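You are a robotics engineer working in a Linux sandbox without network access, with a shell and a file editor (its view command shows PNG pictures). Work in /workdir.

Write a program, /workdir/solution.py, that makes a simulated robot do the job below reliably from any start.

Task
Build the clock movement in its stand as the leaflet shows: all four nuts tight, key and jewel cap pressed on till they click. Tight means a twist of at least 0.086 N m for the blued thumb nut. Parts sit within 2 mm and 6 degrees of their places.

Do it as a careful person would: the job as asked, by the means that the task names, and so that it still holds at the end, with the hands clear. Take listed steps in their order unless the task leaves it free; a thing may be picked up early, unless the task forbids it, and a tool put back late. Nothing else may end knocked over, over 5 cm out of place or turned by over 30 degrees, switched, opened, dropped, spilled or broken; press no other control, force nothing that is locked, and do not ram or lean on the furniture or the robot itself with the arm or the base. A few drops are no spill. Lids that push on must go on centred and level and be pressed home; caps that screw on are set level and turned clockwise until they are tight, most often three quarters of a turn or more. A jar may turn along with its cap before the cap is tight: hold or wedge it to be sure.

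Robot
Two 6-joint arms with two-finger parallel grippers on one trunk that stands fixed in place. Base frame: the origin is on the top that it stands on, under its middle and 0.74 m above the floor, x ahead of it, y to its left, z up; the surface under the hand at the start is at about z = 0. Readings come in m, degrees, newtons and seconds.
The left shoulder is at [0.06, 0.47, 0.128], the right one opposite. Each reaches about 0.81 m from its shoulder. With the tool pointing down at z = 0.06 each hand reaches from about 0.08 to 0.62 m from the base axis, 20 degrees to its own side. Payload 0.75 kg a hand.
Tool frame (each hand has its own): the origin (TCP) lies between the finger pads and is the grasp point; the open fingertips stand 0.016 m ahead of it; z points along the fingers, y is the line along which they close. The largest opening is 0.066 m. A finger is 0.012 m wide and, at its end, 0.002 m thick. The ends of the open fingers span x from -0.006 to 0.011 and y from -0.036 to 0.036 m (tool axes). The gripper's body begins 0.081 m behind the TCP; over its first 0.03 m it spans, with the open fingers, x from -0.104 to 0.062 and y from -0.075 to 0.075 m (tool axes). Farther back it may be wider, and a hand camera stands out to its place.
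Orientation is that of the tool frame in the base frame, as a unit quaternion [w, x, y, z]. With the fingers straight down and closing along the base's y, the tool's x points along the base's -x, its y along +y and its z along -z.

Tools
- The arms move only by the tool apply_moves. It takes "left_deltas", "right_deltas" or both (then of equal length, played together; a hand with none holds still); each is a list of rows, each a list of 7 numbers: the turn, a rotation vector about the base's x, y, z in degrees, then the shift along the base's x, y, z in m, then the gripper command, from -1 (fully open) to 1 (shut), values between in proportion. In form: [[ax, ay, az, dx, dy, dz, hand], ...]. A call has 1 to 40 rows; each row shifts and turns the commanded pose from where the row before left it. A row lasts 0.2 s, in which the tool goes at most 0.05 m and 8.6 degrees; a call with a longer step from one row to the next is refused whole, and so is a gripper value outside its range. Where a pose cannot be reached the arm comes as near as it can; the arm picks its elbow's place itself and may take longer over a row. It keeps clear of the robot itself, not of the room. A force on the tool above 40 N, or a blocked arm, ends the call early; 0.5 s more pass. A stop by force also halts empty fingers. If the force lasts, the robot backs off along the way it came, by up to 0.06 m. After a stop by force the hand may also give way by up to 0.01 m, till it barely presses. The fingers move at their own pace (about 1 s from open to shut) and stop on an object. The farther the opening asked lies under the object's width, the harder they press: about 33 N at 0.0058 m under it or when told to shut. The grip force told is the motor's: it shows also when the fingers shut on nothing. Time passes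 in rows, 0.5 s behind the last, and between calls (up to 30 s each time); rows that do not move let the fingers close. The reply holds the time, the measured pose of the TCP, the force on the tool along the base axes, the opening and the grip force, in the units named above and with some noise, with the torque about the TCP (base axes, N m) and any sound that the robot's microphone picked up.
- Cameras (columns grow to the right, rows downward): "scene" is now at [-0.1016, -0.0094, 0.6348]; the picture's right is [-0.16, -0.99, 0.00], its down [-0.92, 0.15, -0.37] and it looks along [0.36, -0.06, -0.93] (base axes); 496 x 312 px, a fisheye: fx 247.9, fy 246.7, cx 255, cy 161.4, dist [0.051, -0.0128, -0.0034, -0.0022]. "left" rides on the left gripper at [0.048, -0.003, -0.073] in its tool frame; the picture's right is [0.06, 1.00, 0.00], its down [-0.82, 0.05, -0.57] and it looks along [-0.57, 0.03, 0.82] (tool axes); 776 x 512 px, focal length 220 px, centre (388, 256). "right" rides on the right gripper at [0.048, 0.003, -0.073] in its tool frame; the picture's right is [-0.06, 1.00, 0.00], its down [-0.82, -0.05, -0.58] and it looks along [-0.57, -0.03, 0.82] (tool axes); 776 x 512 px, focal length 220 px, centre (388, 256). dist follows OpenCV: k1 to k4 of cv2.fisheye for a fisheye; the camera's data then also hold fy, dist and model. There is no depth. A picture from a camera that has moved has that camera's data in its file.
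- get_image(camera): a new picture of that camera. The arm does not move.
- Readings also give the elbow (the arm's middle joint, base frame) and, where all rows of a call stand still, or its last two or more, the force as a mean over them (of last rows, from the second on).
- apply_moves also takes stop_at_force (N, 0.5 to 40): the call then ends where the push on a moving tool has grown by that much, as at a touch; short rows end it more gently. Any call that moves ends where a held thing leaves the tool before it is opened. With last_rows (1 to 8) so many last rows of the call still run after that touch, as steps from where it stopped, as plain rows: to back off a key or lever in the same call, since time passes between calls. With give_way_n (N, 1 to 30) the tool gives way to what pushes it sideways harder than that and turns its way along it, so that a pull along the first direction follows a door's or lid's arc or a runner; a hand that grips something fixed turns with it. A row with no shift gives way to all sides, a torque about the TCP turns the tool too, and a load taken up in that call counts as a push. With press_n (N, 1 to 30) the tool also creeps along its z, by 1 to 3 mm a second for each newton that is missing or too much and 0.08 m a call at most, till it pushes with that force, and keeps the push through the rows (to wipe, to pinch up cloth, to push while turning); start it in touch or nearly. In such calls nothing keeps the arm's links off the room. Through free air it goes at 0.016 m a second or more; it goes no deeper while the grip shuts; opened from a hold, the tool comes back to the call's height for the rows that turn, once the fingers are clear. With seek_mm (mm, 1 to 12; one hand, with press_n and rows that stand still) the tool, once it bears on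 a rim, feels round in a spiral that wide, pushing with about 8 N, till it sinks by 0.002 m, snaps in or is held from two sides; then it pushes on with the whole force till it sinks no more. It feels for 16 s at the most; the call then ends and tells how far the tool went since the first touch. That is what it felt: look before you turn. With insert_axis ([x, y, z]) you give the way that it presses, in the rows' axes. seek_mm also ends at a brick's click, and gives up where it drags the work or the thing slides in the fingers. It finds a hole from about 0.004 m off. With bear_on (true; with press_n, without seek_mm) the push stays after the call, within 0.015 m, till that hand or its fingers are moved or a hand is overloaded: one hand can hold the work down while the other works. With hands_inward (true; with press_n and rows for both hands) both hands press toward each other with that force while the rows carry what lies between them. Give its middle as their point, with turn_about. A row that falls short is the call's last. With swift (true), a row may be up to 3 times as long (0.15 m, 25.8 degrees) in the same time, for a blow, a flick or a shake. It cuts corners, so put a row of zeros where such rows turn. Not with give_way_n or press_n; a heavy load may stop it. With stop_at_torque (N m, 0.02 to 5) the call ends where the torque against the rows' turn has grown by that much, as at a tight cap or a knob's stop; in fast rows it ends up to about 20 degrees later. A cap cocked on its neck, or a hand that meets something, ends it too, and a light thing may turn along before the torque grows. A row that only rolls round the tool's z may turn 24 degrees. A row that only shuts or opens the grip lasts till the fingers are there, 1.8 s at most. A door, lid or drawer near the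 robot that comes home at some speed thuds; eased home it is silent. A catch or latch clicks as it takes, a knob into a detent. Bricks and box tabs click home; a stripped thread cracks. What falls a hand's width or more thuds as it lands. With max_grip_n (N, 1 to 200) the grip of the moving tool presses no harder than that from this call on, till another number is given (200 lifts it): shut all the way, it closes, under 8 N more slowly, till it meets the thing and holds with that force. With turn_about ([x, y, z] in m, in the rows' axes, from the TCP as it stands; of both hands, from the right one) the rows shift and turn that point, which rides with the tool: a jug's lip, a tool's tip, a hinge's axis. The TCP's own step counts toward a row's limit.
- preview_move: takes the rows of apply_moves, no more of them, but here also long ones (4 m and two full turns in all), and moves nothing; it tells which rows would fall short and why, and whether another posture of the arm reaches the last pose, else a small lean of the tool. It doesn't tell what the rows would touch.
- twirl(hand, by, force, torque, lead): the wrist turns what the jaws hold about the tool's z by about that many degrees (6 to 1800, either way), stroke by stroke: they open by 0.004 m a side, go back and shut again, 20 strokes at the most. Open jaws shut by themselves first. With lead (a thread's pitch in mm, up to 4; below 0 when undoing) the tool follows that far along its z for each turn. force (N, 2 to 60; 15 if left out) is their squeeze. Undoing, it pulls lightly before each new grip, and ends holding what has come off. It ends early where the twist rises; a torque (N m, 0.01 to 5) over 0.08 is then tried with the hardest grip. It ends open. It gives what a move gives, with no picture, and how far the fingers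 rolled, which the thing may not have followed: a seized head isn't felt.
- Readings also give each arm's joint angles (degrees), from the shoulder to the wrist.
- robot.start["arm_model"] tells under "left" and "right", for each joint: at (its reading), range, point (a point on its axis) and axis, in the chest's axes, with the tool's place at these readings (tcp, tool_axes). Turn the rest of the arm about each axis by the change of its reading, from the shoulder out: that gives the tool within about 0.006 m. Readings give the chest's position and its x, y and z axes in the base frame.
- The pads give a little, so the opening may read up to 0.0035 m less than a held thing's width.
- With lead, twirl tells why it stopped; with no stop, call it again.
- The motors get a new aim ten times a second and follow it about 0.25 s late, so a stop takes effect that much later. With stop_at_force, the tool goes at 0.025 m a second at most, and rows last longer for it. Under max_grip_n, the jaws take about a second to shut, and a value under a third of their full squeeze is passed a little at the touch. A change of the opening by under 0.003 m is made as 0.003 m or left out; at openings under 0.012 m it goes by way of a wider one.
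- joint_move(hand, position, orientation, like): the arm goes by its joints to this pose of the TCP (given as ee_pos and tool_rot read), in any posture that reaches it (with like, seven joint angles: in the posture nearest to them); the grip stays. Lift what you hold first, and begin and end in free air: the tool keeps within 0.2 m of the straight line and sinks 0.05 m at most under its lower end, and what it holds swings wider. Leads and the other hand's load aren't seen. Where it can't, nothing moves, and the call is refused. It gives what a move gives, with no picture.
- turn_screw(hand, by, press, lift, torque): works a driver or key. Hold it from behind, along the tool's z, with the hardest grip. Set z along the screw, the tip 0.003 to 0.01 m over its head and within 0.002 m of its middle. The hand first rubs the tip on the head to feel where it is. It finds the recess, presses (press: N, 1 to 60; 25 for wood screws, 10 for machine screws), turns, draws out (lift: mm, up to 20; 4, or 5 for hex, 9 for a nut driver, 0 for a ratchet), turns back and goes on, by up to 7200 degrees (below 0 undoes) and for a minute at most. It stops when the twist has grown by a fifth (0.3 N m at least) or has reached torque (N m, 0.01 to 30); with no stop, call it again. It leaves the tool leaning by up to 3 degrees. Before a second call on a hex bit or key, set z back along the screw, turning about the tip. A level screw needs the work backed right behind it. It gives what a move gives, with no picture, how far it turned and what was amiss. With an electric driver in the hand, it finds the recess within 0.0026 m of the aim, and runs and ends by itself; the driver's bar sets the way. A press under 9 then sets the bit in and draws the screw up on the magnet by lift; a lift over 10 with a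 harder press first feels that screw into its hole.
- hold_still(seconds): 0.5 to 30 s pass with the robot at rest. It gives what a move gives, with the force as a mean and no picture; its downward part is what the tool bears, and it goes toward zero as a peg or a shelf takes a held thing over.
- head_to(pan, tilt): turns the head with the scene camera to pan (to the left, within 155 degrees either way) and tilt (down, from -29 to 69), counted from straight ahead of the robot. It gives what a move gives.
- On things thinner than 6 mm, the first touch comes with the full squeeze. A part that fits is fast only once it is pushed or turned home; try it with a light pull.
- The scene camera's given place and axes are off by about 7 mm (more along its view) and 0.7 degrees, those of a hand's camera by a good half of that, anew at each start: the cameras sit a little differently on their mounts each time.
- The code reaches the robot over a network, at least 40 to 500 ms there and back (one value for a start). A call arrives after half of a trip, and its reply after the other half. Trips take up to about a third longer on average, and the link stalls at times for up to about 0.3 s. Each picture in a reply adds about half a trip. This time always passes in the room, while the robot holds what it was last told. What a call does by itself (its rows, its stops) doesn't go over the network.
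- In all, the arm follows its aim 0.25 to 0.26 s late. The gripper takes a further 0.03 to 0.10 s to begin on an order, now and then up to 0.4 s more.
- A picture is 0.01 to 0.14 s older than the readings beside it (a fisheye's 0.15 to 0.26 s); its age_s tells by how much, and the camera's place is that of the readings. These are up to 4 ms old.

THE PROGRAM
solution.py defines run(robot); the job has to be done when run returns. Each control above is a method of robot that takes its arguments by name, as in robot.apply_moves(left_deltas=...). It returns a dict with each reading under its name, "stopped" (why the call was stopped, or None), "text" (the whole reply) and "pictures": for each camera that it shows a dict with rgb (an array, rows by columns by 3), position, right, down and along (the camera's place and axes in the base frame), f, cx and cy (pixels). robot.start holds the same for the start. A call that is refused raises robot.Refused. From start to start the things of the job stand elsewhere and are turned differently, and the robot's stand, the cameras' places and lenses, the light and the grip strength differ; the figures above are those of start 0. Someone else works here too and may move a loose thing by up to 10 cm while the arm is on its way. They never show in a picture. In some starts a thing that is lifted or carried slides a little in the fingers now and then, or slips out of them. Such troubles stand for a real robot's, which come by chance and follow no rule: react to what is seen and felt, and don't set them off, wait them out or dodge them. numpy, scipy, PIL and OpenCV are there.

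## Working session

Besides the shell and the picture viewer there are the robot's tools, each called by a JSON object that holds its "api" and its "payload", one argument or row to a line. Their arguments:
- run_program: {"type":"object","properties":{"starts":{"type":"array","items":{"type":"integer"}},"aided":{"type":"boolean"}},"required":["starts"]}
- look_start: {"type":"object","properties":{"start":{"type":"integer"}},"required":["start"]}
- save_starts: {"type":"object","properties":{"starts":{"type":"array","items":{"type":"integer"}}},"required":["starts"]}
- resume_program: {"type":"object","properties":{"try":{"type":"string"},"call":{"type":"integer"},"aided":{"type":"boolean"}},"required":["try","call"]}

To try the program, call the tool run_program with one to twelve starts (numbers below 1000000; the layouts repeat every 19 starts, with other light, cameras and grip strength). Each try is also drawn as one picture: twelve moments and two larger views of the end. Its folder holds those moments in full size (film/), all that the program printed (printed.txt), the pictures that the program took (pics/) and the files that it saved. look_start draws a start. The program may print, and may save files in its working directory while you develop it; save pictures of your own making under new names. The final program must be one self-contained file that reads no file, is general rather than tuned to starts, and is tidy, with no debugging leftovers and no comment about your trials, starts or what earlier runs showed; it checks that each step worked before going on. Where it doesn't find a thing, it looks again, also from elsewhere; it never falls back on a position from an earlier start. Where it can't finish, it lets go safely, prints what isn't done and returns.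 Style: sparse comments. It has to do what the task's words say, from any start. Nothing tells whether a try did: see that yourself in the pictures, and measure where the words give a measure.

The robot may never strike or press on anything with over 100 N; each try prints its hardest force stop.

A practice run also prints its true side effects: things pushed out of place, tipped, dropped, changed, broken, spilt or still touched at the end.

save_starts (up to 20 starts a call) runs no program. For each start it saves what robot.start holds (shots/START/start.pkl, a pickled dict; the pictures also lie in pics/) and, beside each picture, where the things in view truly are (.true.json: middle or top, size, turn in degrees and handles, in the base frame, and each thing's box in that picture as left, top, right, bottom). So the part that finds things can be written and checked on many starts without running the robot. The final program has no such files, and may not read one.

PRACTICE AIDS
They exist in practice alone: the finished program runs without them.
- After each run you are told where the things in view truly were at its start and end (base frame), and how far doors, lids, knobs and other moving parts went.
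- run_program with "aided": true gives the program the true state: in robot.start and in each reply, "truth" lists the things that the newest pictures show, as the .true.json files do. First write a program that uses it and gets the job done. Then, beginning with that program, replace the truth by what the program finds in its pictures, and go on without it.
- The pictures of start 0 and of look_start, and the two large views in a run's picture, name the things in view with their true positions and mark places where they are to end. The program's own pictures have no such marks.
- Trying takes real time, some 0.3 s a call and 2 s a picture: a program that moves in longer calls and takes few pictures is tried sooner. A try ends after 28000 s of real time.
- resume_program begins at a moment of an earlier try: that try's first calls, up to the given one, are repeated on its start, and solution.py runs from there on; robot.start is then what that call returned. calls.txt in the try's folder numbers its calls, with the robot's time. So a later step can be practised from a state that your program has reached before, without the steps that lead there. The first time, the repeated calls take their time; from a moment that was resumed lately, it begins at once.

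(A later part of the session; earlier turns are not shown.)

```bash
cd /workdir; cat src/d_shapes.py src/g_recog.py src/i_scout.py
```

```text
PLATE_TOP = 24.0
ARBOR = (-50.2, 0.0)
PINS = [(-22.0, 0.0), (2.66, 0.0), (24.3, 0.0), (43.45, 0.0), (62.5, 0.0)]
STUDS = [(x, y) for x in (-50.2, 13.5) for y in (-33.1, 33.1)]
FINGER_OUTLINE = [(-25.2, 6.6, -50), (-1.6, 0, 15.2), (7.3, 0.1, 15.5), (8.2, 1.7, 15.5), (17.2, 21.2, -29),
                  (25.5, 19, -38), (25.5, 200, -38)]


def finger_shape(width):
    shape = Shape(1.3)
    for side in (-1, 1):
        for a, b, outward in (((6.4, 0.11, 15.43), (-0.7, 0.01, 15.22), (0, -side, 0)),
                              ((-2.3, 0.2, 13.2), (-22.9, 5.96, -43.5), (0, -side, 0)),
                              ((8.5, 2.27, 14.04), (15.03, 16.49, -18.23), (1, 0, 0))):
            shape.line(*[(x, side * (width / 2 + y), z) for x, y, z in (a, b)], outward, sign=-1)
    return shape


def plate_shape(pins=True):
    shape, long, wide, corner = Shape(2.0), 78, 42, 8.2
    for k in (-1, 1):
        shape.line((corner - long, k * wide, 0), (long - corner, k * wide, 0), (0, k, 0), sign=1)
        shape.line((k * long, corner - wide, 0), (k * long, wide - corner, 0), (k, 0, 0), sign=1)
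        shape.line((-80, k * 49.85, -5), (80, k * 49.85, -5), (0, k, 0), weight=0.5)
        shape.line((k * 87.75, -44, -5), (k * 87.75, 44, -5), (k, 0, 0), weight=0.5)
    for (i, j), start in zip(((1, 1), (-1, 1), (-1, -1), (1, -1)), (0, 90, 180, 270)):
        shape.ring(corner, 0, (i * (long - corner), j * (wide - corner)), (start, start + 90), sign=1)
    posts = [(ARBOR, 2.25, 62, 1.45), (PINS[4], 1.27, 57.7, 0.7)]
    posts += [(at, 1.27, 43.1, 0.7) for at in PINS[:4]] + [(at, 2.25, 53, 1.6) for at in STUDS]
    for at, radius, height, tip in posts * pins:
        shape.wall(radius, 1, 38, at).ring(radius, 0, at, sign=-1).ring(tip, height, at, weight=2)
        shape.solid(radius, 0, height - 1.5, at).solid(tip, 0, height, at)
    return shape


def tube(shape, radius, z0, z1, bore=0.0, foot=0.5):
    shape.wall(radius, z0 + 0.3, z1 - 0.3).solid(radius, z0, z1).ring(radius, z1)
    if foot:
        shape.ring(radius, z0, weight=foot)
    if bore:
        shape.ring(bore, z1, sign=-1, weight=2, face=UP)
    return shape


def barrel_shape():
    shape = tube(tube(Shape(1.5), 4.97, 16.1, 20, 2.6), 20.8, 3.4, 16.1)
    return shape.ring(23.4, 3.4, weight=0.4).solid(23.4, 0.8, 3.4).underside(2.6, (5, 0), (19.6, 0.8))


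def wheel_shape(level, outer, inner):
    shape = tube(Shape(1.0), 3.55, level + 1, 37, 1.41, foot=0).ring(outer, level, weight=0.4)
    shape.ring(inner, level, face=UP).underside(1.41, (inner, level - 2)).solid(outer, level - 2, level, bore=inner)
    shape.ring(5.66, level, weight=0.5).solid(5.4, level - 2, level)
    return shape.wall(4.4, 1, level - 4, weight=0.7).solid(4.4, 0, level - 2).ring(4.4, 0, weight=0.3)


def anchor_shape():
    shape = Shape(0.8).wall(3.87, 0.3, 36.7, weight=0.5).ring(3.87, 0, weight=0.5).ring(3.87, 37)
    shape.solid(3.87, 0, 37).ring(1.48, 37, sign=-1, weight=2)
    for k in (-1, 1):
        knees = np.array([(-0.05, 3.8 * k), (-4.97, 11.78 * k), (-12.98, 14.08 * k)])
        for a, b in zip(knees, knees[1:]):
            bar(shape, a, b, 1.49, 29.9, 32, 0.8)
    return shape


def bar(shape, a, b, half, z0, z1, trim):
    a, b = np.array(a, float), np.array(b, float)
    along = np.r_[unit(b - a), 0]
    for out in (np.cross(UP, along), np.cross(along, UP)):
        for z, weight in ((z1, 1), (z0, 0.5)):
            shape.line(np.r_[a, z] + out * half + along * trim, np.r_[b, z] + out * half - along * trim, out, weight=weight)
    for t in np.linspace(0, 1, int(norm(b - a) / half * 1.2) + 2):
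        shape.solid(half, z0, z1, a + (b - a) * t)


def pillar_shape():
    shape = Shape(1.0).wall(4.75, 5, 15).wall(4.75, 23, 33).wall(5.55, 18, 20).solid(4.75, 0, 35)
    shape.ring(5.45, 37.5).wall(5.45, 35, 37.5).solid(5.45, 35, 37.5, bore=3.6).ring(3.43, 38, sign=-1, weight=1.5, face=UP)
    return shape.ring(5.45, 0.5).wall(5.45, 0.5, 3).solid(5.45, 0.5, 3).ring(3.43, 0, sign=-1, weight=1.5, face=-UP)


def bridge_shape(plain, jewelled, bars):
    shape = Shape(1.2)
    for at in plain + jewelled:
        shape.ring(6.8, 5, at).ring(6.8, 0, at, weight=0.5).solid(6.8, 0, 5, at)
        if at in plain:
            shape.ring(2.85, 5, at, weight=1.5).underside(2.6, at=at)
        else:
            shape.ring(3.7, 5, at, weight=1.5).ring(1.94, 5, at, sign=-1).underside(1.7, at=at)
    for a, b in bars:
        bar(shape, a, b, 4.85, 0, 4.6, 6)
    return shape


def nut_shape():
    return tube(Shape(1.0), 9, 3.9, 11, 2.77, foot=0.4).solid(6, 0, 3.9).underside(2.77)


def ratchet_shape():
    return tube(Shape(1.0), 6.44, 3.6, 8, 2.64).ring(14.5, 3.6).ring(14.5, 0.7).solid(14.5, 0.7, 3.6).underside(2.64)


def balance_shape():
    shape = tube(Shape(1.0), 4.24, 6, 9, 1.52, foot=0).solid(4.24, 0, 9).solid(16.04, 3, 6.1, bore=13.2)
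    return shape.ring(16.04, 6.1).ring(13.2, 6.1).ring(16.04, 3, weight=0.6).underside(1.52, (13.2, 3), (4.24, 0))


def cap_shape():
    return tube(Shape(0.8), 5.5, 0, 7.66, foot=0.6).ring(2.73, 8, weight=1.5).underside(1.5)


def key_shape():
    shape = Shape(1.0).wall(4.74, 0.3, 16).solid(4.74, 0, 16).ring(4.74, 0).ring(3.87, 20.1, weight=0.7).solid(3.87, 0, 20.1)
    for at in ((-12.65, 22.2), (12.65, 22.2)):
        shape.solid(9.25, -1.8, 1.8, at, upright=True)
        for k in (-1, 1):
            shape.ring(9.25, 1.8 * k, at, upright=True)
    return shape


class Kind:
    """A kind of part. Grips are (fingertips' place, width, cost), seats are (x, y, z, top of the pin)."""

    def __init__(self, name, shape, grips, seats, period=0, headings=None, entry=3.0, crown=0.0):
        self.name, self.shape, self.grips, self.seats, self.period = name, shape, grips, seats, period
        self.headings, self.entry, self.crown = headings or range(0, 360, 15), entry, crown
        self.cloud = shape.cloud()
        self.height = self.cloud[:, 2].max()
        self.middle = np.array([0, 0, self.height / 2])
        self.radius = np.hypot(*self.cloud[:, :2].T).max()
        self.spins = range(0, 360, period or 15)


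def wheel_kind(name, pin, level, outer, inner, tips):
    return Kind(name, wheel_shape(level, outer, inner), [((0, 0, tips), 7, 0)], [(*PINS[pin], 0, 43.1)])


PLATE, PLATE_RIM = plate_shape(), plate_shape(False)
ENDS, JEWELS = [(0, -33.1), (0, 33.1)], [(x - 13.5, 0) for x, _ in PINS]
SPOKES = [((0, 0), end) for end in ENDS]
BAR_GRIPS = [((0, y, 1.5), 9.7, 0) for y in (-17, 17)]
BARREL = Kind("spring barrel", barrel_shape(), [((0, 0, 7), 41.6, 0)], [(*ARBOR, 0, 62)])
LARGE = wheel_kind("large wheel", 0, 19.55, 20.05, 17.16, 28)
MEDIUM = wheel_kind("medium wheel", 1, 23.6, 17, 14.16, 29.5)
SMALL = wheel_kind("small wheel", 2, 27.65, 14.5, 11.63, 32)
ESCAPE = wheel_kind("escape wheel", 3, 31.65, 10.35, 8.07, 34.3)
ANCHOR = Kind("pallet anchor", anchor_shape(), [((0, 0, 34.6), 7.7, 0), ((0, 0, 20), 7.7, 2)], [(*PINS[4], 0, 57.7)], 360)
PILLAR = Kind("pillar", pillar_shape(), [((0, 0, 28), 10, 0)], [(*at, 0, 53) for at in STUDS])
CROSS = Kind("cross bridge", bridge_shape(ENDS, JEWELS, SPOKES + [JEWELS[:2], JEWELS[2:4], JEWELS[3:]]), BAR_GRIPS,
             [(13.5, 0, 38, 57.7)], 360, (90, 270), 7.5)
STRAIGHT = Kind("straight bridge", bridge_shape(ENDS + [(0, 0)], [], SPOKES), BAR_GRIPS, [(*ARBOR, 38, 62)], 180, (90, 270), 12)
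NUT = Kind("thumb nut", nut_shape(), [((0, 0, 6), 18.5, 0)], [(*at, 43, 53) for at in STUDS], entry=2.5)
BALANCE = Kind("balance wheel", balance_shape(), [((0, 0, 2.2), 32, 0), ((0, 0, 3.5), 32, 0.7)], [(*PINS[4], 43, 57.7)])
RATCHET = Kind("ratchet wheel", ratchet_shape(), [((0, 0, 5.4), 12.9, 0)], [(*ARBOR, 43, 62)])
CAP = Kind("jewel cap", cap_shape(), [((0, 0, 3.5), 11.5, 0)], [(*PINS[4], 53.3, 57.7)], entry=1.5, crown=8)
KEY = Kind("winding key", key_shape(), [((0, 0, 11), 9.5, 0), ((0, 0, 4.5), 9.5, 0.5)], [(*ARBOR, 51, 62)], 180, (0, 90, 180, 270), crown=20.1)
UNDERSIDE_GRIPS = {BARREL: [((0, 0, 7), 46.8, 0)], ANCHOR: [((0, 0, 12), 7.7, 0)], NUT: [((0, 0, 8), 18.5, 0)],
                   CROSS: [((0, y, 3.3), 9.7, 0) for y in (-17, 17)], BALANCE: [((0, 0, 6.5), 32, 0)],
                   RATCHET: [((0, 0, 4.5), 29, 0)], CAP: [((0, 0, 4.5), 11.5, 0)],
                   **{wheel: [((0, 0, 8), 8.8, 0)] for wheel in (LARGE, MEDIUM, SMALL, ESCAPE)}}
REVERSIBLE = (PILLAR, STRAIGHT)
ORDER = [BARREL, LARGE, MEDIUM, SMALL, ESCAPE, ANCHOR, PILLAR, CROSS, STRAIGHT, NUT, BALANCE, RATCHET, CAP, KEY]
REST_TOP = 18.0
FAINT, FAIR, SURE, CERTAIN = 0.2, 0.38, 0.5, 0.6
BRIDGES, AIRY = (CROSS, STRAIGHT), (LARGE, MEDIUM, SMALL, ESCAPE, ANCHOR, STRAIGHT)
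TINTS = {BARREL: (0.14, 0), LARGE: (0.3, 0), MEDIUM: (0.32, 0), SMALL: (0.32, 0), ANCHOR: (0, 0.18), PILLAR: (0.72, 0),
         NUT: (0, 0.75), BALANCE: (0.01, 0.07), CAP: (0, 0.72), KEY: (0.72, 0)}


@functools.lru_cache(None)
def resting_ways(kind):
    """The rotations in which a kind of part can lie on a level top."""
    solids = kind.shape.solids
    middles = np.array([np.array([x, y, (z0 + z1) / 2])[[0, 2, 1] if upright else [0, 1, 2]] for x, y, _, _, z0, z1, upright in solids])
    centre = np.average(middles, 0, (solids[:, 2] ** 2 - solids[:, 3].clip(0) ** 2) * (solids[:, 5] - solids[:, 4]))
    hull = ConvexHull(kind.cloud)
    corners, ways = kind.cloud[hull.vertices] - centre, []
    downs = hull.equations[:, :3]
    if not kind.period:
        downs = np.c_[np.hypot(downs[:, 0], downs[:, 1]), 0 * downs[:, 0], downs[:, 2]]
    heights = (downs @ corners.T).max(1)
    for down, height in sorted(zip(downs, heights), key=lambda pair: pair[1]):
        way = swing(down + [1e-4, 0, 0], -UP)
        twins = [down, down * [-1, -1, 1]] if kind.period == 180 else [down]
        rocked = [rot_y(k) @ way for k in (-3, 3)] + [turn(np.array(k) * 2) @ way for k in itertools.product((-1, 1), (-1, 0, 1), (0,)) if kind.period]
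        if all((corners @ -other[2]).max() > height for other in rocked) and \
                all(angle_between(twin, -other[2]) > 12 for twin in twins for other in ways):
            ways.append(way)
    return ways


def attitudes(kind, usual):
    """Rotations to try when looking for a part: as it usually stands, or fallen and propped up."""
    if usual:
        ways = [rot_x(90) if kind is KEY else np.eye(3)]
        return [rot_z(yaw) @ way for way in ways for yaw in (range(0, 360 if kind is KEY else kind.period, 10) or [0])]
    ways = resting_ways(kind) + [rot_y(tilt) for tilt in (15, 32) if not kind.period]
    if kind is KEY:
        ways += [turn(lean) @ rot_x(90) for lean in ((18, 0, 0), (-18, 0, 0), (0, 18, 0), (0, -18, 0))]
    return [rot_z(yaw) @ way for way in ways for yaw in (range(0, 360, 15) if kind.period or abs(way[2, 2]) < 0.99 else [0])]


def best_views(views, spot, count=4):
    ranked = []
    for view in views:
        uv = view.project(spot + lattice(12, 12) + UP * 14)
        far = norm(view.pose[:3, 3] - spot)
        if far < 380 and view.clear(uv).mean() > 0.7:
            at = uv.clip(0, view.size - 1).astype(int)
            ranked.append((far + 150 * (view.trust[at[:, 1], at[:, 0]] == 0).mean(), len(ranked), view))
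    return [view for *_, view in sorted(ranked)[:count]]


def off_colour(kind, stuff, slack):
    """How far the shares of brass and blue among these pixels are from the kind's."""
    shares = [(stuff == material).sum() / max(len(stuff), 1) for material in (BRASS, BLUE)]
    return np.maximum(np.abs(np.sqrt(shares) - np.sqrt(TINTS.get(kind, (0, 0)))) - slack, 0).sum()


def merit(part, views):
    """How well a part's edges, outline and colours agree with the views; about 0.5 to 0.8 for a true one."""
    scores, weights = [0.0], [0.01]
    for view in views:
        found = fit(part.kind.shape, [view], part.pose, spread(0.3, (2, 2, 0.5)), reaches=(3.5, 2.5, 1.5, 1.5))
        window, mask = silhouette(view, apply(found.pose, part.kind.cloud))
        odd, inner = view.odd[window], (mask > 0) & (view.materials[window] != UNSEEN)
        outer = (cv2.dilate(mask, np.ones((13, 13))) > cv2.dilate(mask, np.ones((7, 7)))) & (view.trust[window] > 0)
        if found.seen > 0.15 and view.clear(view.project(part.cloud()[::9])).mean() > 0.7:
            spill = odd[outer].sum() / (outer.sum() + 5) - 0.12 * (part.kind in BRIDGES)
            empty = max((0.55 if part.kind in AIRY else 0.85) - odd[inner].mean(), 0)
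            scores.append(found.score - 0.6 * max(spill, 0) - 0.7 * empty - off_colour(part.kind, view.materials[window][inner], 0.17))
            weights.append(norm(view.pose[:3, 3] - part.middle) ** -2 * 1e4)
    return np.average(scores, weights=weights)


def match(kind, views, spot, levels, usual):
    """The part of this kind that fits best near a spot."""
    offsets, starts = lattice(9 + kind.radius / 2.5, 1.5), []
    for axes, level in itertools.product(attitudes(kind, usual), levels):
        where = laid(kind, axes, spot, level)
        for some in (views[:3], views[:1]) if usual and not kind.period else (views[:3],):
            scores = scan(kind.shape, some, where, offsets)
            starts.append((scores.max(), len(starts), shifted(where, offsets[scores.argmax()])))
    prior = spread((0.5, 0.5, 6), (5, 5, 1)) if usual else spread(6, (5, 5, 2.5))
    parts = [Part(kind, fit(kind.shape, views, where, prior).pose) for *_, where in sorted(starts)[::-1][:2 if usual else 6]]
    for part in parts:
        part.merit, part.usual = merit(part, views) - (0 if usual else 0.02 + 0.04 * (part.tilt > 150)), usual
    return max(parts, key=lambda part: part.merit)


def matches(layout, spot, kinds, usual):
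    views = best_views(layout.views, spot)
    floor, stuff = layout.level(spot + lattice(8 if usual else 20, 8)), [np.zeros(0)]
    for view in views:
        near = covered(view, spot + box_points((-10, -10, floor.min()), (10, 10, 36), 40))
        stuff.append(view.materials[near & view.odd & (view.trust > 0)])
    stuff = np.concatenate(stuff)
    return [match(kind, views, spot, {*floor, *[REST_TOP] * (kind in BRIDGES and bool(floor.max()))}, usual)
            for kind in kinds if len(stuff) > 12 * len(views) * kind.radius / 5 > 0 and off_colour(kind, stuff, 0.38) == 0]


def overlap(a, b):
    return norm((a.middle - b.middle)[:2]) < max(0.7 * max(a.kind.radius, b.kind.radius), 9) + 8 * (max(a.tilt, b.tilt) > 40)


def assign(candidates, wanted):
    """The best choice of candidates for the wanted kinds, with no two in one place."""
    groups = []
    for part in sorted((part for part in candidates if part.merit > FAINT), key=lambda part: -part.merit):
        home = next((group for group in groups if overlap(part, group[0])), None)
        groups.append([part]) if home is None else home.append(part)
    table = [[next((part for part in group if part.kind is kind), None) for kind in wanted] for group in groups]
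    gains = np.reshape([[part.merit - FAINT if part else 0 for part in row] for row in table], (len(groups), len(wanted)))
    return [table[i][j] for i, j in zip(*linear_sum_assignment(gains, maximize=True)) if table[i][j]]


def recognise(layout, wanted, spots, thorough=False):
    """Finds parts of the wanted kinds among the spots; a kind is listed as often as it is wanted."""
    candidates = []
    for usual in (True, False):
        enough = CERTAIN + 0.1 if thorough else CERTAIN if usual else SURE - 0.07
        for spot in spots:
            sure = [part for part in assign(candidates, wanted) if part.merit > enough]
            kinds = [kind for kind in ORDER if wanted.count(kind) > sum(part.kind is kind for part in sure)]
            if kinds and not any(np.hypot(*(part.cloud() - spot)[:, :2].T).min() < 9 for part in sure):
                candidates += matches(layout, spot, kinds, usual)
    return assign(candidates, wanted)
class Scout(Bench):
    """Finding the loose parts."""

    layout = None

    def viewpoint(self, arm, spot, height, swivel, above):
        away = spot - shoulder(arm.side)
        for pitch in (20, 32, 5, -10, 42) if norm(away[:2]) > 230 else (-10, -20, 5):
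            tool = aimed(arm, spot, hand_axes(heading(away) + swivel, pitch), height / np.cos(np.radians(pitch)), 105)
            for lift in (0, 25, 50):
                lifted = shifted(tool, UP * lift)
                q = joints_for(arm.side, lifted, 585)
                if q is not None and q[4] > 15 and above(lifted) > 25 and lifted[2, 3] > 80:
                    return lifted
        return None

    def look_at(self, sights, height):
        """Takes a picture of each (spot, swivel of the hand) with the nearer arm that can."""
        above, poses, views = self.headroom(), {arm: [] for arm in self.arms}, []
        for spot, swivel in sights:
            for arm in sorted(self.arms, key=lambda arm: arm.side * spot[1]):
                tool = self.viewpoint(arm, spot * [1, 1, 0], height, swivel * arm.side, above)
                if tool is not None:
                    poses[arm].append(tool)
                    break
        for arm in sorted(self.arms, key=lambda arm: abs(arm.tool[1, 3])):
            while poses[arm]:
                self.park(self.other(arm))
                nearest = np.argmin([norm(gap(tool, arm.tool)) for tool in poses[arm]])
                if self.travel(arm, poses[arm].pop(nearest), 125):
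                    views.append(self.look(arm))
        return views

    def bench_sights(self, turn_no):
        """Spots all over the bench; each further round looks from elsewhere."""
        swivel, shift = ((0, 0), (50, 45), (-50, -35))[turn_no % 3]
        spots = [np.array([x, y, 0]) for x in np.linspace(85, self.plate[0, 3] + 205, 4) - max(shift, 0) * 0.5
                 for y in np.linspace(-420, 420, 8) + shift]
        spots = [spot for spot in spots if min(norm((spot - shoulder(side))[:2]) for side in (1, -1)) > 190]
        spots += [shoulder(side) + rot_z(side * angle)[:, 0] * 155 for side in (1, -1) for angle in (5, 38, 70, 100)]
        return [(spot, swivel) for spot in spots]

    def identify(self, layout, wanted, bar=FAIR):
        """Adds the wanted parts that the layout shows, after a closer look at the doubtful ones."""
        wanted, spots = list(wanted), layout.spots()
        for _ in range(3):
            found = recognise(layout, wanted, spots)
            sure = [part for part in found if part.merit > SURE and part.usual]
            doubts = [part.middle * [1, 1, 0] for part in found if part not in sure]
            for view in self.look_at(itertools.product(doubts, (-35, 35)), 150):
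                layout.add(view)
            for part in sure:
                wanted.remove(part.kind)
            closer = [part for part in recognise(layout, wanted, doubts, thorough=True) if part.merit > bar]
            note('identify', len(spots), len(sure), [(p.kind.name, p.middle.round(), round(p.tilt), round(p.merit, 2)) for p in found if p not in sure], '->',
                 [(p.kind.name, p.middle.round(), round(p.tilt), round(p.merit, 2)) for p in closer])
            for part in closer:
                wanted.remove(part.kind)
            for part in sure + closer:
                self.parts.append(part)
                layout.explain(part)
            if not wanted or not doubts:
                break
            spots = [spot for spot in layout.spots() if all(norm(spot - doubt) > 15 for doubt in doubts)]

    def survey(self, wanted, turn_no, views, bar):
        """Maps the whole bench and finds all the wanted parts anew."""
        layout = Layout([*views, *self.look_at(self.bench_sights(turn_no), 195)], self.plate)
        self.parts, self.ground = [], layout.bare()
        self.identify(layout, wanted, bar)
        self.ground, self.layout = layout.ground(), layout
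        layout.views = []

    def search(self, wanted, near):
        """Looks for parts round a place, among the known ones."""
        sights = [(near, 0)] + [(near + rot_z(angle)[:, 0] * 85, swivel) for angle, swivel in zip(range(0, 360, 72), (30, -30) * 3)]
        layout = Layout(self.look_at(sights, 185), self.plate, self.layout)
        for part in self.parts:
            layout.explain(part)
        self.identify(layout, wanted)
```

```bash
cd /workdir; cat src/f_plan.py src/h_bench.py
```

```text
TIP = np.array([2.9, 0.0, 15.3])
PITCHES = (-62, -55, -45, -35, -22, -10, 0, 10, 20, 32, 42, 55)
UNDERHAND = [sign * pitch for pitch in range(70, 181, 10) for sign in (1, -1)]
PLAYS = ((14, 0), (8, 0.8))
MAP_ORIGIN, MAP_SIZE = np.array([-150, -700]), np.array([950, 1400])


def cells(points):
    at = np.clip(points[..., :2] - MAP_ORIGIN + 0.5, 0, MAP_SIZE - 1).astype(int)
    return at[..., 0], at[..., 1]


def stamp(heights, points):
    np.maximum.at(heights, cells(points), points[:, 2])
    return heights


def widened(heights, margin):
    return cv2.dilate(heights, cv2.getStructuringElement(cv2.MORPH_ELLIPSE, (2 * margin + 1,) * 2))


def box_points(low, high, step):
    axes = [np.linspace(a, b, int((b - a) / step) + 2) for a, b in zip(low, high)]
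    points = np.array(list(itertools.product(*axes)))
    return points[((points == low) | (points == high)).any(1)]


@functools.lru_cache(None)
def finger_points(width):
    slices = [box_points((-1.6 - 0.3 * back, 0.1 * back, 15.3 - back),
                         (7.6 + 0.22 * back, min(1.7 + 0.44 * back, 28), 15.3 - back), 3 + back / 6)
              for back in (0, 2, 4, 7, 10, 14, 18, 24, 30, 38, 46, 56, 70)]
    one = np.unique(np.vstack(slices), axis=0) + [0, width / 2, 0]
    return np.vstack([one, one * [1, -1, 1]])


BODY = np.vstack([box_points(*corners, 14) for corners in (
    ((-28, -75, -100), (28, 75, -81)), ((36, -14, -100), (62, 14, -73)), ((-104, -25, -150), (-40, 25, -85)),
    ((-35, -35, -220), (35, 35, -150)))])
KNUCKLES = box_points((-28, -75, -90), (28, 75, -90), 30)
STAND = np.vstack([PLATE.cloud(), box_points((-88, -50, 0), (88, 50, 0), 0.7)])


class Part:
    """One loose part."""

    def __init__(self, kind, where):
        self.kind, self.pose, self.merit, self.usual = kind, where, 0.5, True

    @property
    def middle(self):
        return apply(self.pose, self.kind.middle)

    @property
    def tilt(self):
        return angle_between(self.pose[:3, 2], UP)

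    def cloud(self):
        return apply(self.pose, self.kind.cloud)

    def squared(self):
        """Its pose, with a round part spun so that its y lies level and a reversible one counted as right way up."""
        if self.kind in REVERSIBLE and self.tilt > 90:
            return Part(self.kind, self.pose @ pose(rot_y(180), 2 * self.kind.middle)).squared()
        if self.kind.period:
            return self.pose
        return pose(rot_z(heading(self.pose[:3, 2]) * (self.tilt > 3)) @ rot_y(self.tilt * (self.tilt > 3)), self.pose[:3, 3])


class Room:
    """Height maps that tell how freely the hand can come down to a pose."""

    def __init__(self, heights):
        self.maps = [widened(heights, margin) for margin in (1, 3, 6, 10)]

    def crowding(self, tool, width, play):
        """0 where there is plenty of room, more where it is tight, None where the hand would touch, open or shut."""
        fingers, shut, body = apply(tool, finger_points(round(width + play))), finger_points(round(width)), apply(tool, BODY)
        free, free_shut = self.margins(fingers), self.margins(apply(tool, shut[shut[:, 2] < 3]))
        above = (body[:, 2] - self.maps[3][cells(body)]).min()
        if not free or not free_shut or above < 4:
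            return None
        return (0, 4, 1.2, 0.3, 0)[free] + 3 * (free_shut == 1) + 2 * max(0, 1 - above / 15)

    def margins(self, points):
        at = cells(points)
        return sum((points[:, 2] - heights[at]).min() > 0.8 for heights in self.maps)


def clearance(tool, width, heights):
    fingers = apply(tool, finger_points(round(width)))
    return (fingers[:, 2] - heights[cells(fingers)]).min()


class Grasp:
    """A way to hold a kind of part: the tool's pose in the part's frame."""

    def __init__(self, grip, yaw, pitch):
        self.point, self.width, self.cost = np.array(grip[0], float), grip[1], grip[2] + abs(pitch - 10) / 20 + 2 * (pitch > 40)
        axes = hand_axes(yaw, pitch)
        self.tool, self.yaw, self.pitch = pose(axes, self.point - axes @ TIP), yaw, pitch


def strain(arm, tool, rise=0.0):
    """How awkward a pose and the way up from it are for the arm; None if out of reach."""
    cost = 0.0
    for where in (tool, shifted(tool, UP * rise)):
        q = joints_for(arm.side, where, 590)
        if q is None or q[4] < 15:
            return None
        span = norm(where[:3, 3] - 200 * where[:3, 2] - shoulder(arm.side))
        cost = max(cost, max(0, span - 540) / 40 + max(0, 35 - q[4]) / 10 + (q[3] / 70) ** 2 + (q[5] / 170) ** 4)
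    elbow_room = np.hypot(*(apply(tool, KNUCKLES) - shoulder(arm.side))[:, :2].T).min()
    return cost + max(0, 136 - elbow_room) / 2 if elbow_room > 105 else None


def standoffs(arm, tool):
    """For a hand that leans back so far that its fingers hide the plate, the poses nearby from which it shows."""
    turned = rot_z(heading(tool[:3, 2]))
    tools = [shifted(tool, turned @ (x, y, 15)) for x, y in ((-85, 0), (-115, 55), (-115, -55), (-90, 75), (-90, -75))]
    return [tool for tool in tools if joints_for(arm.side, tool, 592) is not None]


class Site:
    """A part at a pose among other things, and the cost of holding it there."""

    def __init__(self, where, room, rise, cloud=np.zeros((0, 3)), care=1):
        self.pose, self.room, self.rise, self.care = where, room, rise, care
        self.own = stamp(np.full(MAP_SIZE, -99, np.float32), cloud)

    def cost(self, arm, grasp, spin=0):
        tool = self.pose @ pose(rot_z(spin)) @ grasp.tool
        effort = strain(arm, tool, self.rise) if tool[2, 2] < -0.42 else None
        if effort is not None:
            for play, extra in PLAYS:
                crowding = self.room.crowding(tool, grasp.width, play)
                if crowding is not None and clearance(tool, grasp.width + play, self.own) > 0:
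                    grazing = np.clip(3 - clearance(tool, grasp.width + 4, self.own), 0, 3)
                    yield effort + crowding + extra + self.care * grazing, play, spin

    def best(self, arm, grasp, spins=(0,)):
        """The least cost with its play of the fingers and its spin of the part."""
        return min((option for spin in spins for option in self.cost(arm, grasp, spin)), default=(np.inf, 0, 0))


class Plan:
    def __init__(self, arm, grasp, take, put, where):
        self.arm, self.grasp, self.cost = arm, grasp, grasp.cost + take[0] + put[0]
        self.opening, self.release = grasp.width + take[1], grasp.width + put[1]
        self.goal, self.spin = where, put[2]
        self.blind = grasp.pitch < -30

    def sees_plate(self, rise):
        return not self.blind or standoffs(self.arm, shifted(self.goal @ pose(rot_z(self.spin)) @ self.grasp.tool, UP * rise))


def takes(arms, kind, source, grips, pitches):
    """The grasps that suit a site; of a round part, only the best heading for each grip and pitch."""
    for arm, grip, pitch in itertools.product(arms, grips, pitches):
        grasps = [Grasp(grip, yaw, pitch) for yaw in kind.headings]
        options = sorted(((source.best(arm, grasp), grasp) for grasp in grasps), key=lambda option: option[0])
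        for take, grasp in options if kind.period else options[:1]:
            if take[0] < np.inf:
                yield arm, grasp, take


def plans(options, goal, spins):
    """The ways to bring a part to a site with one of these takes, cheapest first."""
    found = [Plan(arm, grasp, take, goal.best(arm, grasp, spins), goal.pose) for arm, grasp, take in options]
    return sorted((plan for plan in found if plan.cost < np.inf), key=lambda plan: plan.cost)


def laid(kind, axes, spot, level):
    """The pose in which a part so turned has its middle over the spot and rests on the level."""
    points = kind.cloud @ axes.T
    middle = (points.min(0) + points.max(0)) / 2
    return pose(axes, (spot[0] - middle[0], spot[1] - middle[1], level - points[:, 2].min()))


def righting_plans(options, kind, room, spot):
    """The ways to let a part go over a spot as nearly upright as the hand can lean, best first."""
    found = []
    for (arm, grasp, take), yaw, lean in itertools.product(options, (-45, 0, 45), range(-60, 71, 10)):
        axes = hand_axes(heading(spot - shoulder(arm.side)) + yaw, lean) @ grasp.tool[:3, :3].T
        for drop in (0, 8, 16, 24):
            where = laid(kind, axes, spot, drop)
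            effort = strain(arm, where @ grasp.tool, 50)
            crowding = effort is not None and room.crowding(where @ grasp.tool, grasp.width, 14)
            if crowding is not None and effort is not None:
                cost = effort + crowding + drop / 8 + angle_between(axes[:, 2], UP) / 3
                found.append(Plan(arm, grasp, (take[0] - grasp.cost, *take[1:]), (cost, 14, 0), where))
                break
    return sorted(found, key=lambda plan: plan.cost)
STILL = np.zeros(6)
TRAVEL = 165.0
HAND = np.vstack([BODY, finger_points(66)[::3], finger_points(0)[::3]])


def aimed(arm, point, axes, distance, row=140):
    """The tool's pose that shows a point at this distance and picture row."""
    ray = arm.lens[:3, :3] @ unit([0, (row - 256) / 220, 1])
    return pose(axes, np.array(point, float) - axes @ (arm.lens[:3, 3] + distance * ray))


def assembly(steps):
    """The plate's shape with these parts on their seats."""
    shape = PLATE
    for kind, seat in steps:
        shape = shape.joined(kind.shape, seat[:3], 0.5 * (kind in (*BRIDGES, NUT)))
    return shape


class Bench:
    """Both arms, their calibration and the plate."""

    def __init__(self, robot):
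        self.robot = robot
        self.arms = [Arm(robot, name, self.take) for name in ("right", "left")]
        self.calibration = Calibration(self.arms)
        self.done, self.built, self.works, self.sounds = [], PLATE, STAND, ""
        self.parts, self.ground = [], fine(FIXED)

    def take(self, reply):
        self.sounds += str(reply.get("heard") or "")
        for arm in self.arms:
            arm.take(reply)

    @property
    def plate(self):
        return self.calibration.plate

    @property
    def clicked(self):
        return "snap" in self.sounds or "click" in self.sounds

    def other(self, arm):
        return self.arms[arm is self.arms[0]]

    def park(self, arm):
        home = pose(hand_axes(40 * arm.side), (290, -340 * arm.side, 230))
        if norm(gap(home, arm.tool)[3:]) > 40:
            self.travel(arm, home)

    def heights(self, without=None, ground=None):
        heights = stamp((self.ground if ground is None else ground).copy(), apply(self.plate, self.works))
        for part in self.parts:
            if part is not without:
                stamp(heights, part.cloud())
        return heights

    def headroom(self):
        """A function that tells how far a hand at a pose is above everything near it."""
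        heights = cv2.dilate(self.heights(), np.ones((31, 31)))

        def above(tool):
            points = apply(tool, HAND)
            return (points[:, 2] - heights[cells(points)]).min()
        return above

    def travel(self, arm, target, level=TRAVEL):
        """Rises, crosses over on a way that is free and comes down on the target."""
        here, above, routes = arm.tool, self.headroom(), []
        for detour, top in itertools.product((False, True), (level, level + 45, level + 90)):
            rise, sink = ([arm.raised(tool, z) for z in np.arange(top, tool[2, 3] + 5, -25)] for tool in (here, target))
            via = [pose(hand_axes(55 * arm.side), (240, -190 * arm.side, top))] * detour
            stops = [(rise + [here])[0], *via, (sink + [target])[0]]
            crossing = [tool for leg in zip(stops, stops[1:]) for tool in arm.arc(*leg)]
            tight = sum(above(tool) < 10 + 35 * (arm.grip == 1) for tool in crossing)
            routes.append((tight + 1.5 * detour, len(routes), [*rise[::-1], *crossing, *sink[1:], target]))
            if not tight:
                break
        return arm.go(*min(routes)[2], speed=40, within=14)

    def look(self, arm):
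        arm.rows([STILL] * 2)
        return arm.look()

    def see_plate(self, view):
        expected = self.calibration.expected(view)
        doubt = np.sqrt(np.diag(np.linalg.inv(expected))[3:].sum())
        prior, starts = expected / 25, [self.plate]
        if doubt > 2:
            offsets, rough = lattice(min(3 * doubt, 60), 1.5), []
            for yaw, rise in itertools.product(*[(0,) if doubt < 8 else (-1, 0, 1)] * 2):
                where = nudged(self.plate, np.array([0, 0, 3.5 * yaw, 0, 0, 9 * rise]))
                scores = scan(PLATE_RIM, [view], where, offsets)
                rough.append((scores.max(), shifted(where, offsets[scores.argmax()])))
            for _, where in sorted(rough, key=lambda pair: -pair[0])[:3]:
                starts += [where, fit(PLATE_RIM, [view], where, prior, self.plate, (10, 7, 5, 3, 2)).pose]
        found = max((fit(self.built, [view], where, prior, self.plate) for where in starts), key=lambda f: f.score)
        return found, prior

    def learn_from(self, view):
        """Improves the calibration and returns the plate's pose as this view has it, or None."""
        found, prior = self.see_plate(view)
        if found.score < 0.38 or found.seen < 0.1:
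            return None
        seen = inverse(view.pose) @ found.pose
        self.calibration.add_plate(view, found, prior)
        self.calibration.solve()
        return view.arm.place(view).pose @ seen

    def plate_looks(self, arm):
        middle = self.plate[:3, 3] + UP * 10
        ahead = heading(middle - shoulder(arm.side))
        for yaw, pitch, roll, distance, row in itertools.product((-70, -35, 0, 35, 70), (-15, 5, 25, 40), (-20, 0, 20),
                                                                 (150, 190, 240), (100, 150)):
            tool = aimed(arm, middle, hand_axes(ahead + yaw, pitch, roll), distance, row)
            q = joints_for(arm.side, tool, 585)
            if q is not None and q[4] > 25 and abs(q[3]) < 70 and tool[2, 3] > 125 and (tool @ arm.lens)[2, 3] > 135:
                yield tool

    def find_plate(self, arm, guesses=()):
        self.park(self.other(arm))
        for pan, tilt in ((0, 66), (20, 55), (-20, 55)):
            self.park(arm)
            self.take(self.robot.head_to(pan=pan, tilt=tilt))
            for guess in [*guesses, *plate_guesses(self.robot.get_image(camera="scene")["pictures"]["scene"])]:
                middle = guess[:3, 3]
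                if not self.travel(arm, aimed(arm, middle, hand_axes(heading(middle - shoulder(arm.side)) - 40 * arm.side, 20), 210, 125)):
                    continue
                view, scores = self.look(arm), []
                ways = [guess @ pose(rot_z(half)) for half in (0, 180)]
                for way in ways:
                    self.calibration.restart(way)
                    scores.append(self.see_plate(view)[0].score)
                self.calibration.restart(ways[np.argmax(scores)])
                if self.learn_from(view) is not None:
                    return
        raise Unfinished("the plate was not found")

    def calibrate(self):
        """Learns the arms' errors and the plate's pose; returns the views it took."""
        views = []
        for arm in self.arms:
            self.park(arm)
            for _ in range(2):
                self.calibration.add_fingers(self.look(arm))
                self.calibration.solve()
        self.calibration.commit()
        self.find_plate(self.arms[0])
        for arm in self.arms:
            self.park(self.other(arm))
            looks, good = list(self.plate_looks(arm)), 0
            looks.sort(key=lambda tool: abs(tool[2, 3] - 170) + 200 * abs(tool[2, 2] + 0.92))
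            for attempt in range(min(20, len(looks))):
                gains = [self.calibration.gain(arm, tool) for tool in (looks if good else looks[:1])]
                if self.travel(arm, looks.pop(int(np.argmax(gains))), 140):
                    view = self.look(arm)
                    views.append(view)
                    good += self.learn_from(view) is not None
                    if good < 4:
                        self.calibration.add_fingers(view)
                if good == 9:
                    break
            if good < 4:
                raise Unfinished(f"the {arm.name} arm could not be calibrated")
            arm.mat = mat_colour([view for view in views if view.arm is arm])
        self.calibration.solve()
        self.calibration.commit()
        return [view.arm.place(view) for view in views]


class Unfinished(Exception):
    pass


class Mishap(Exception):
    pass
```

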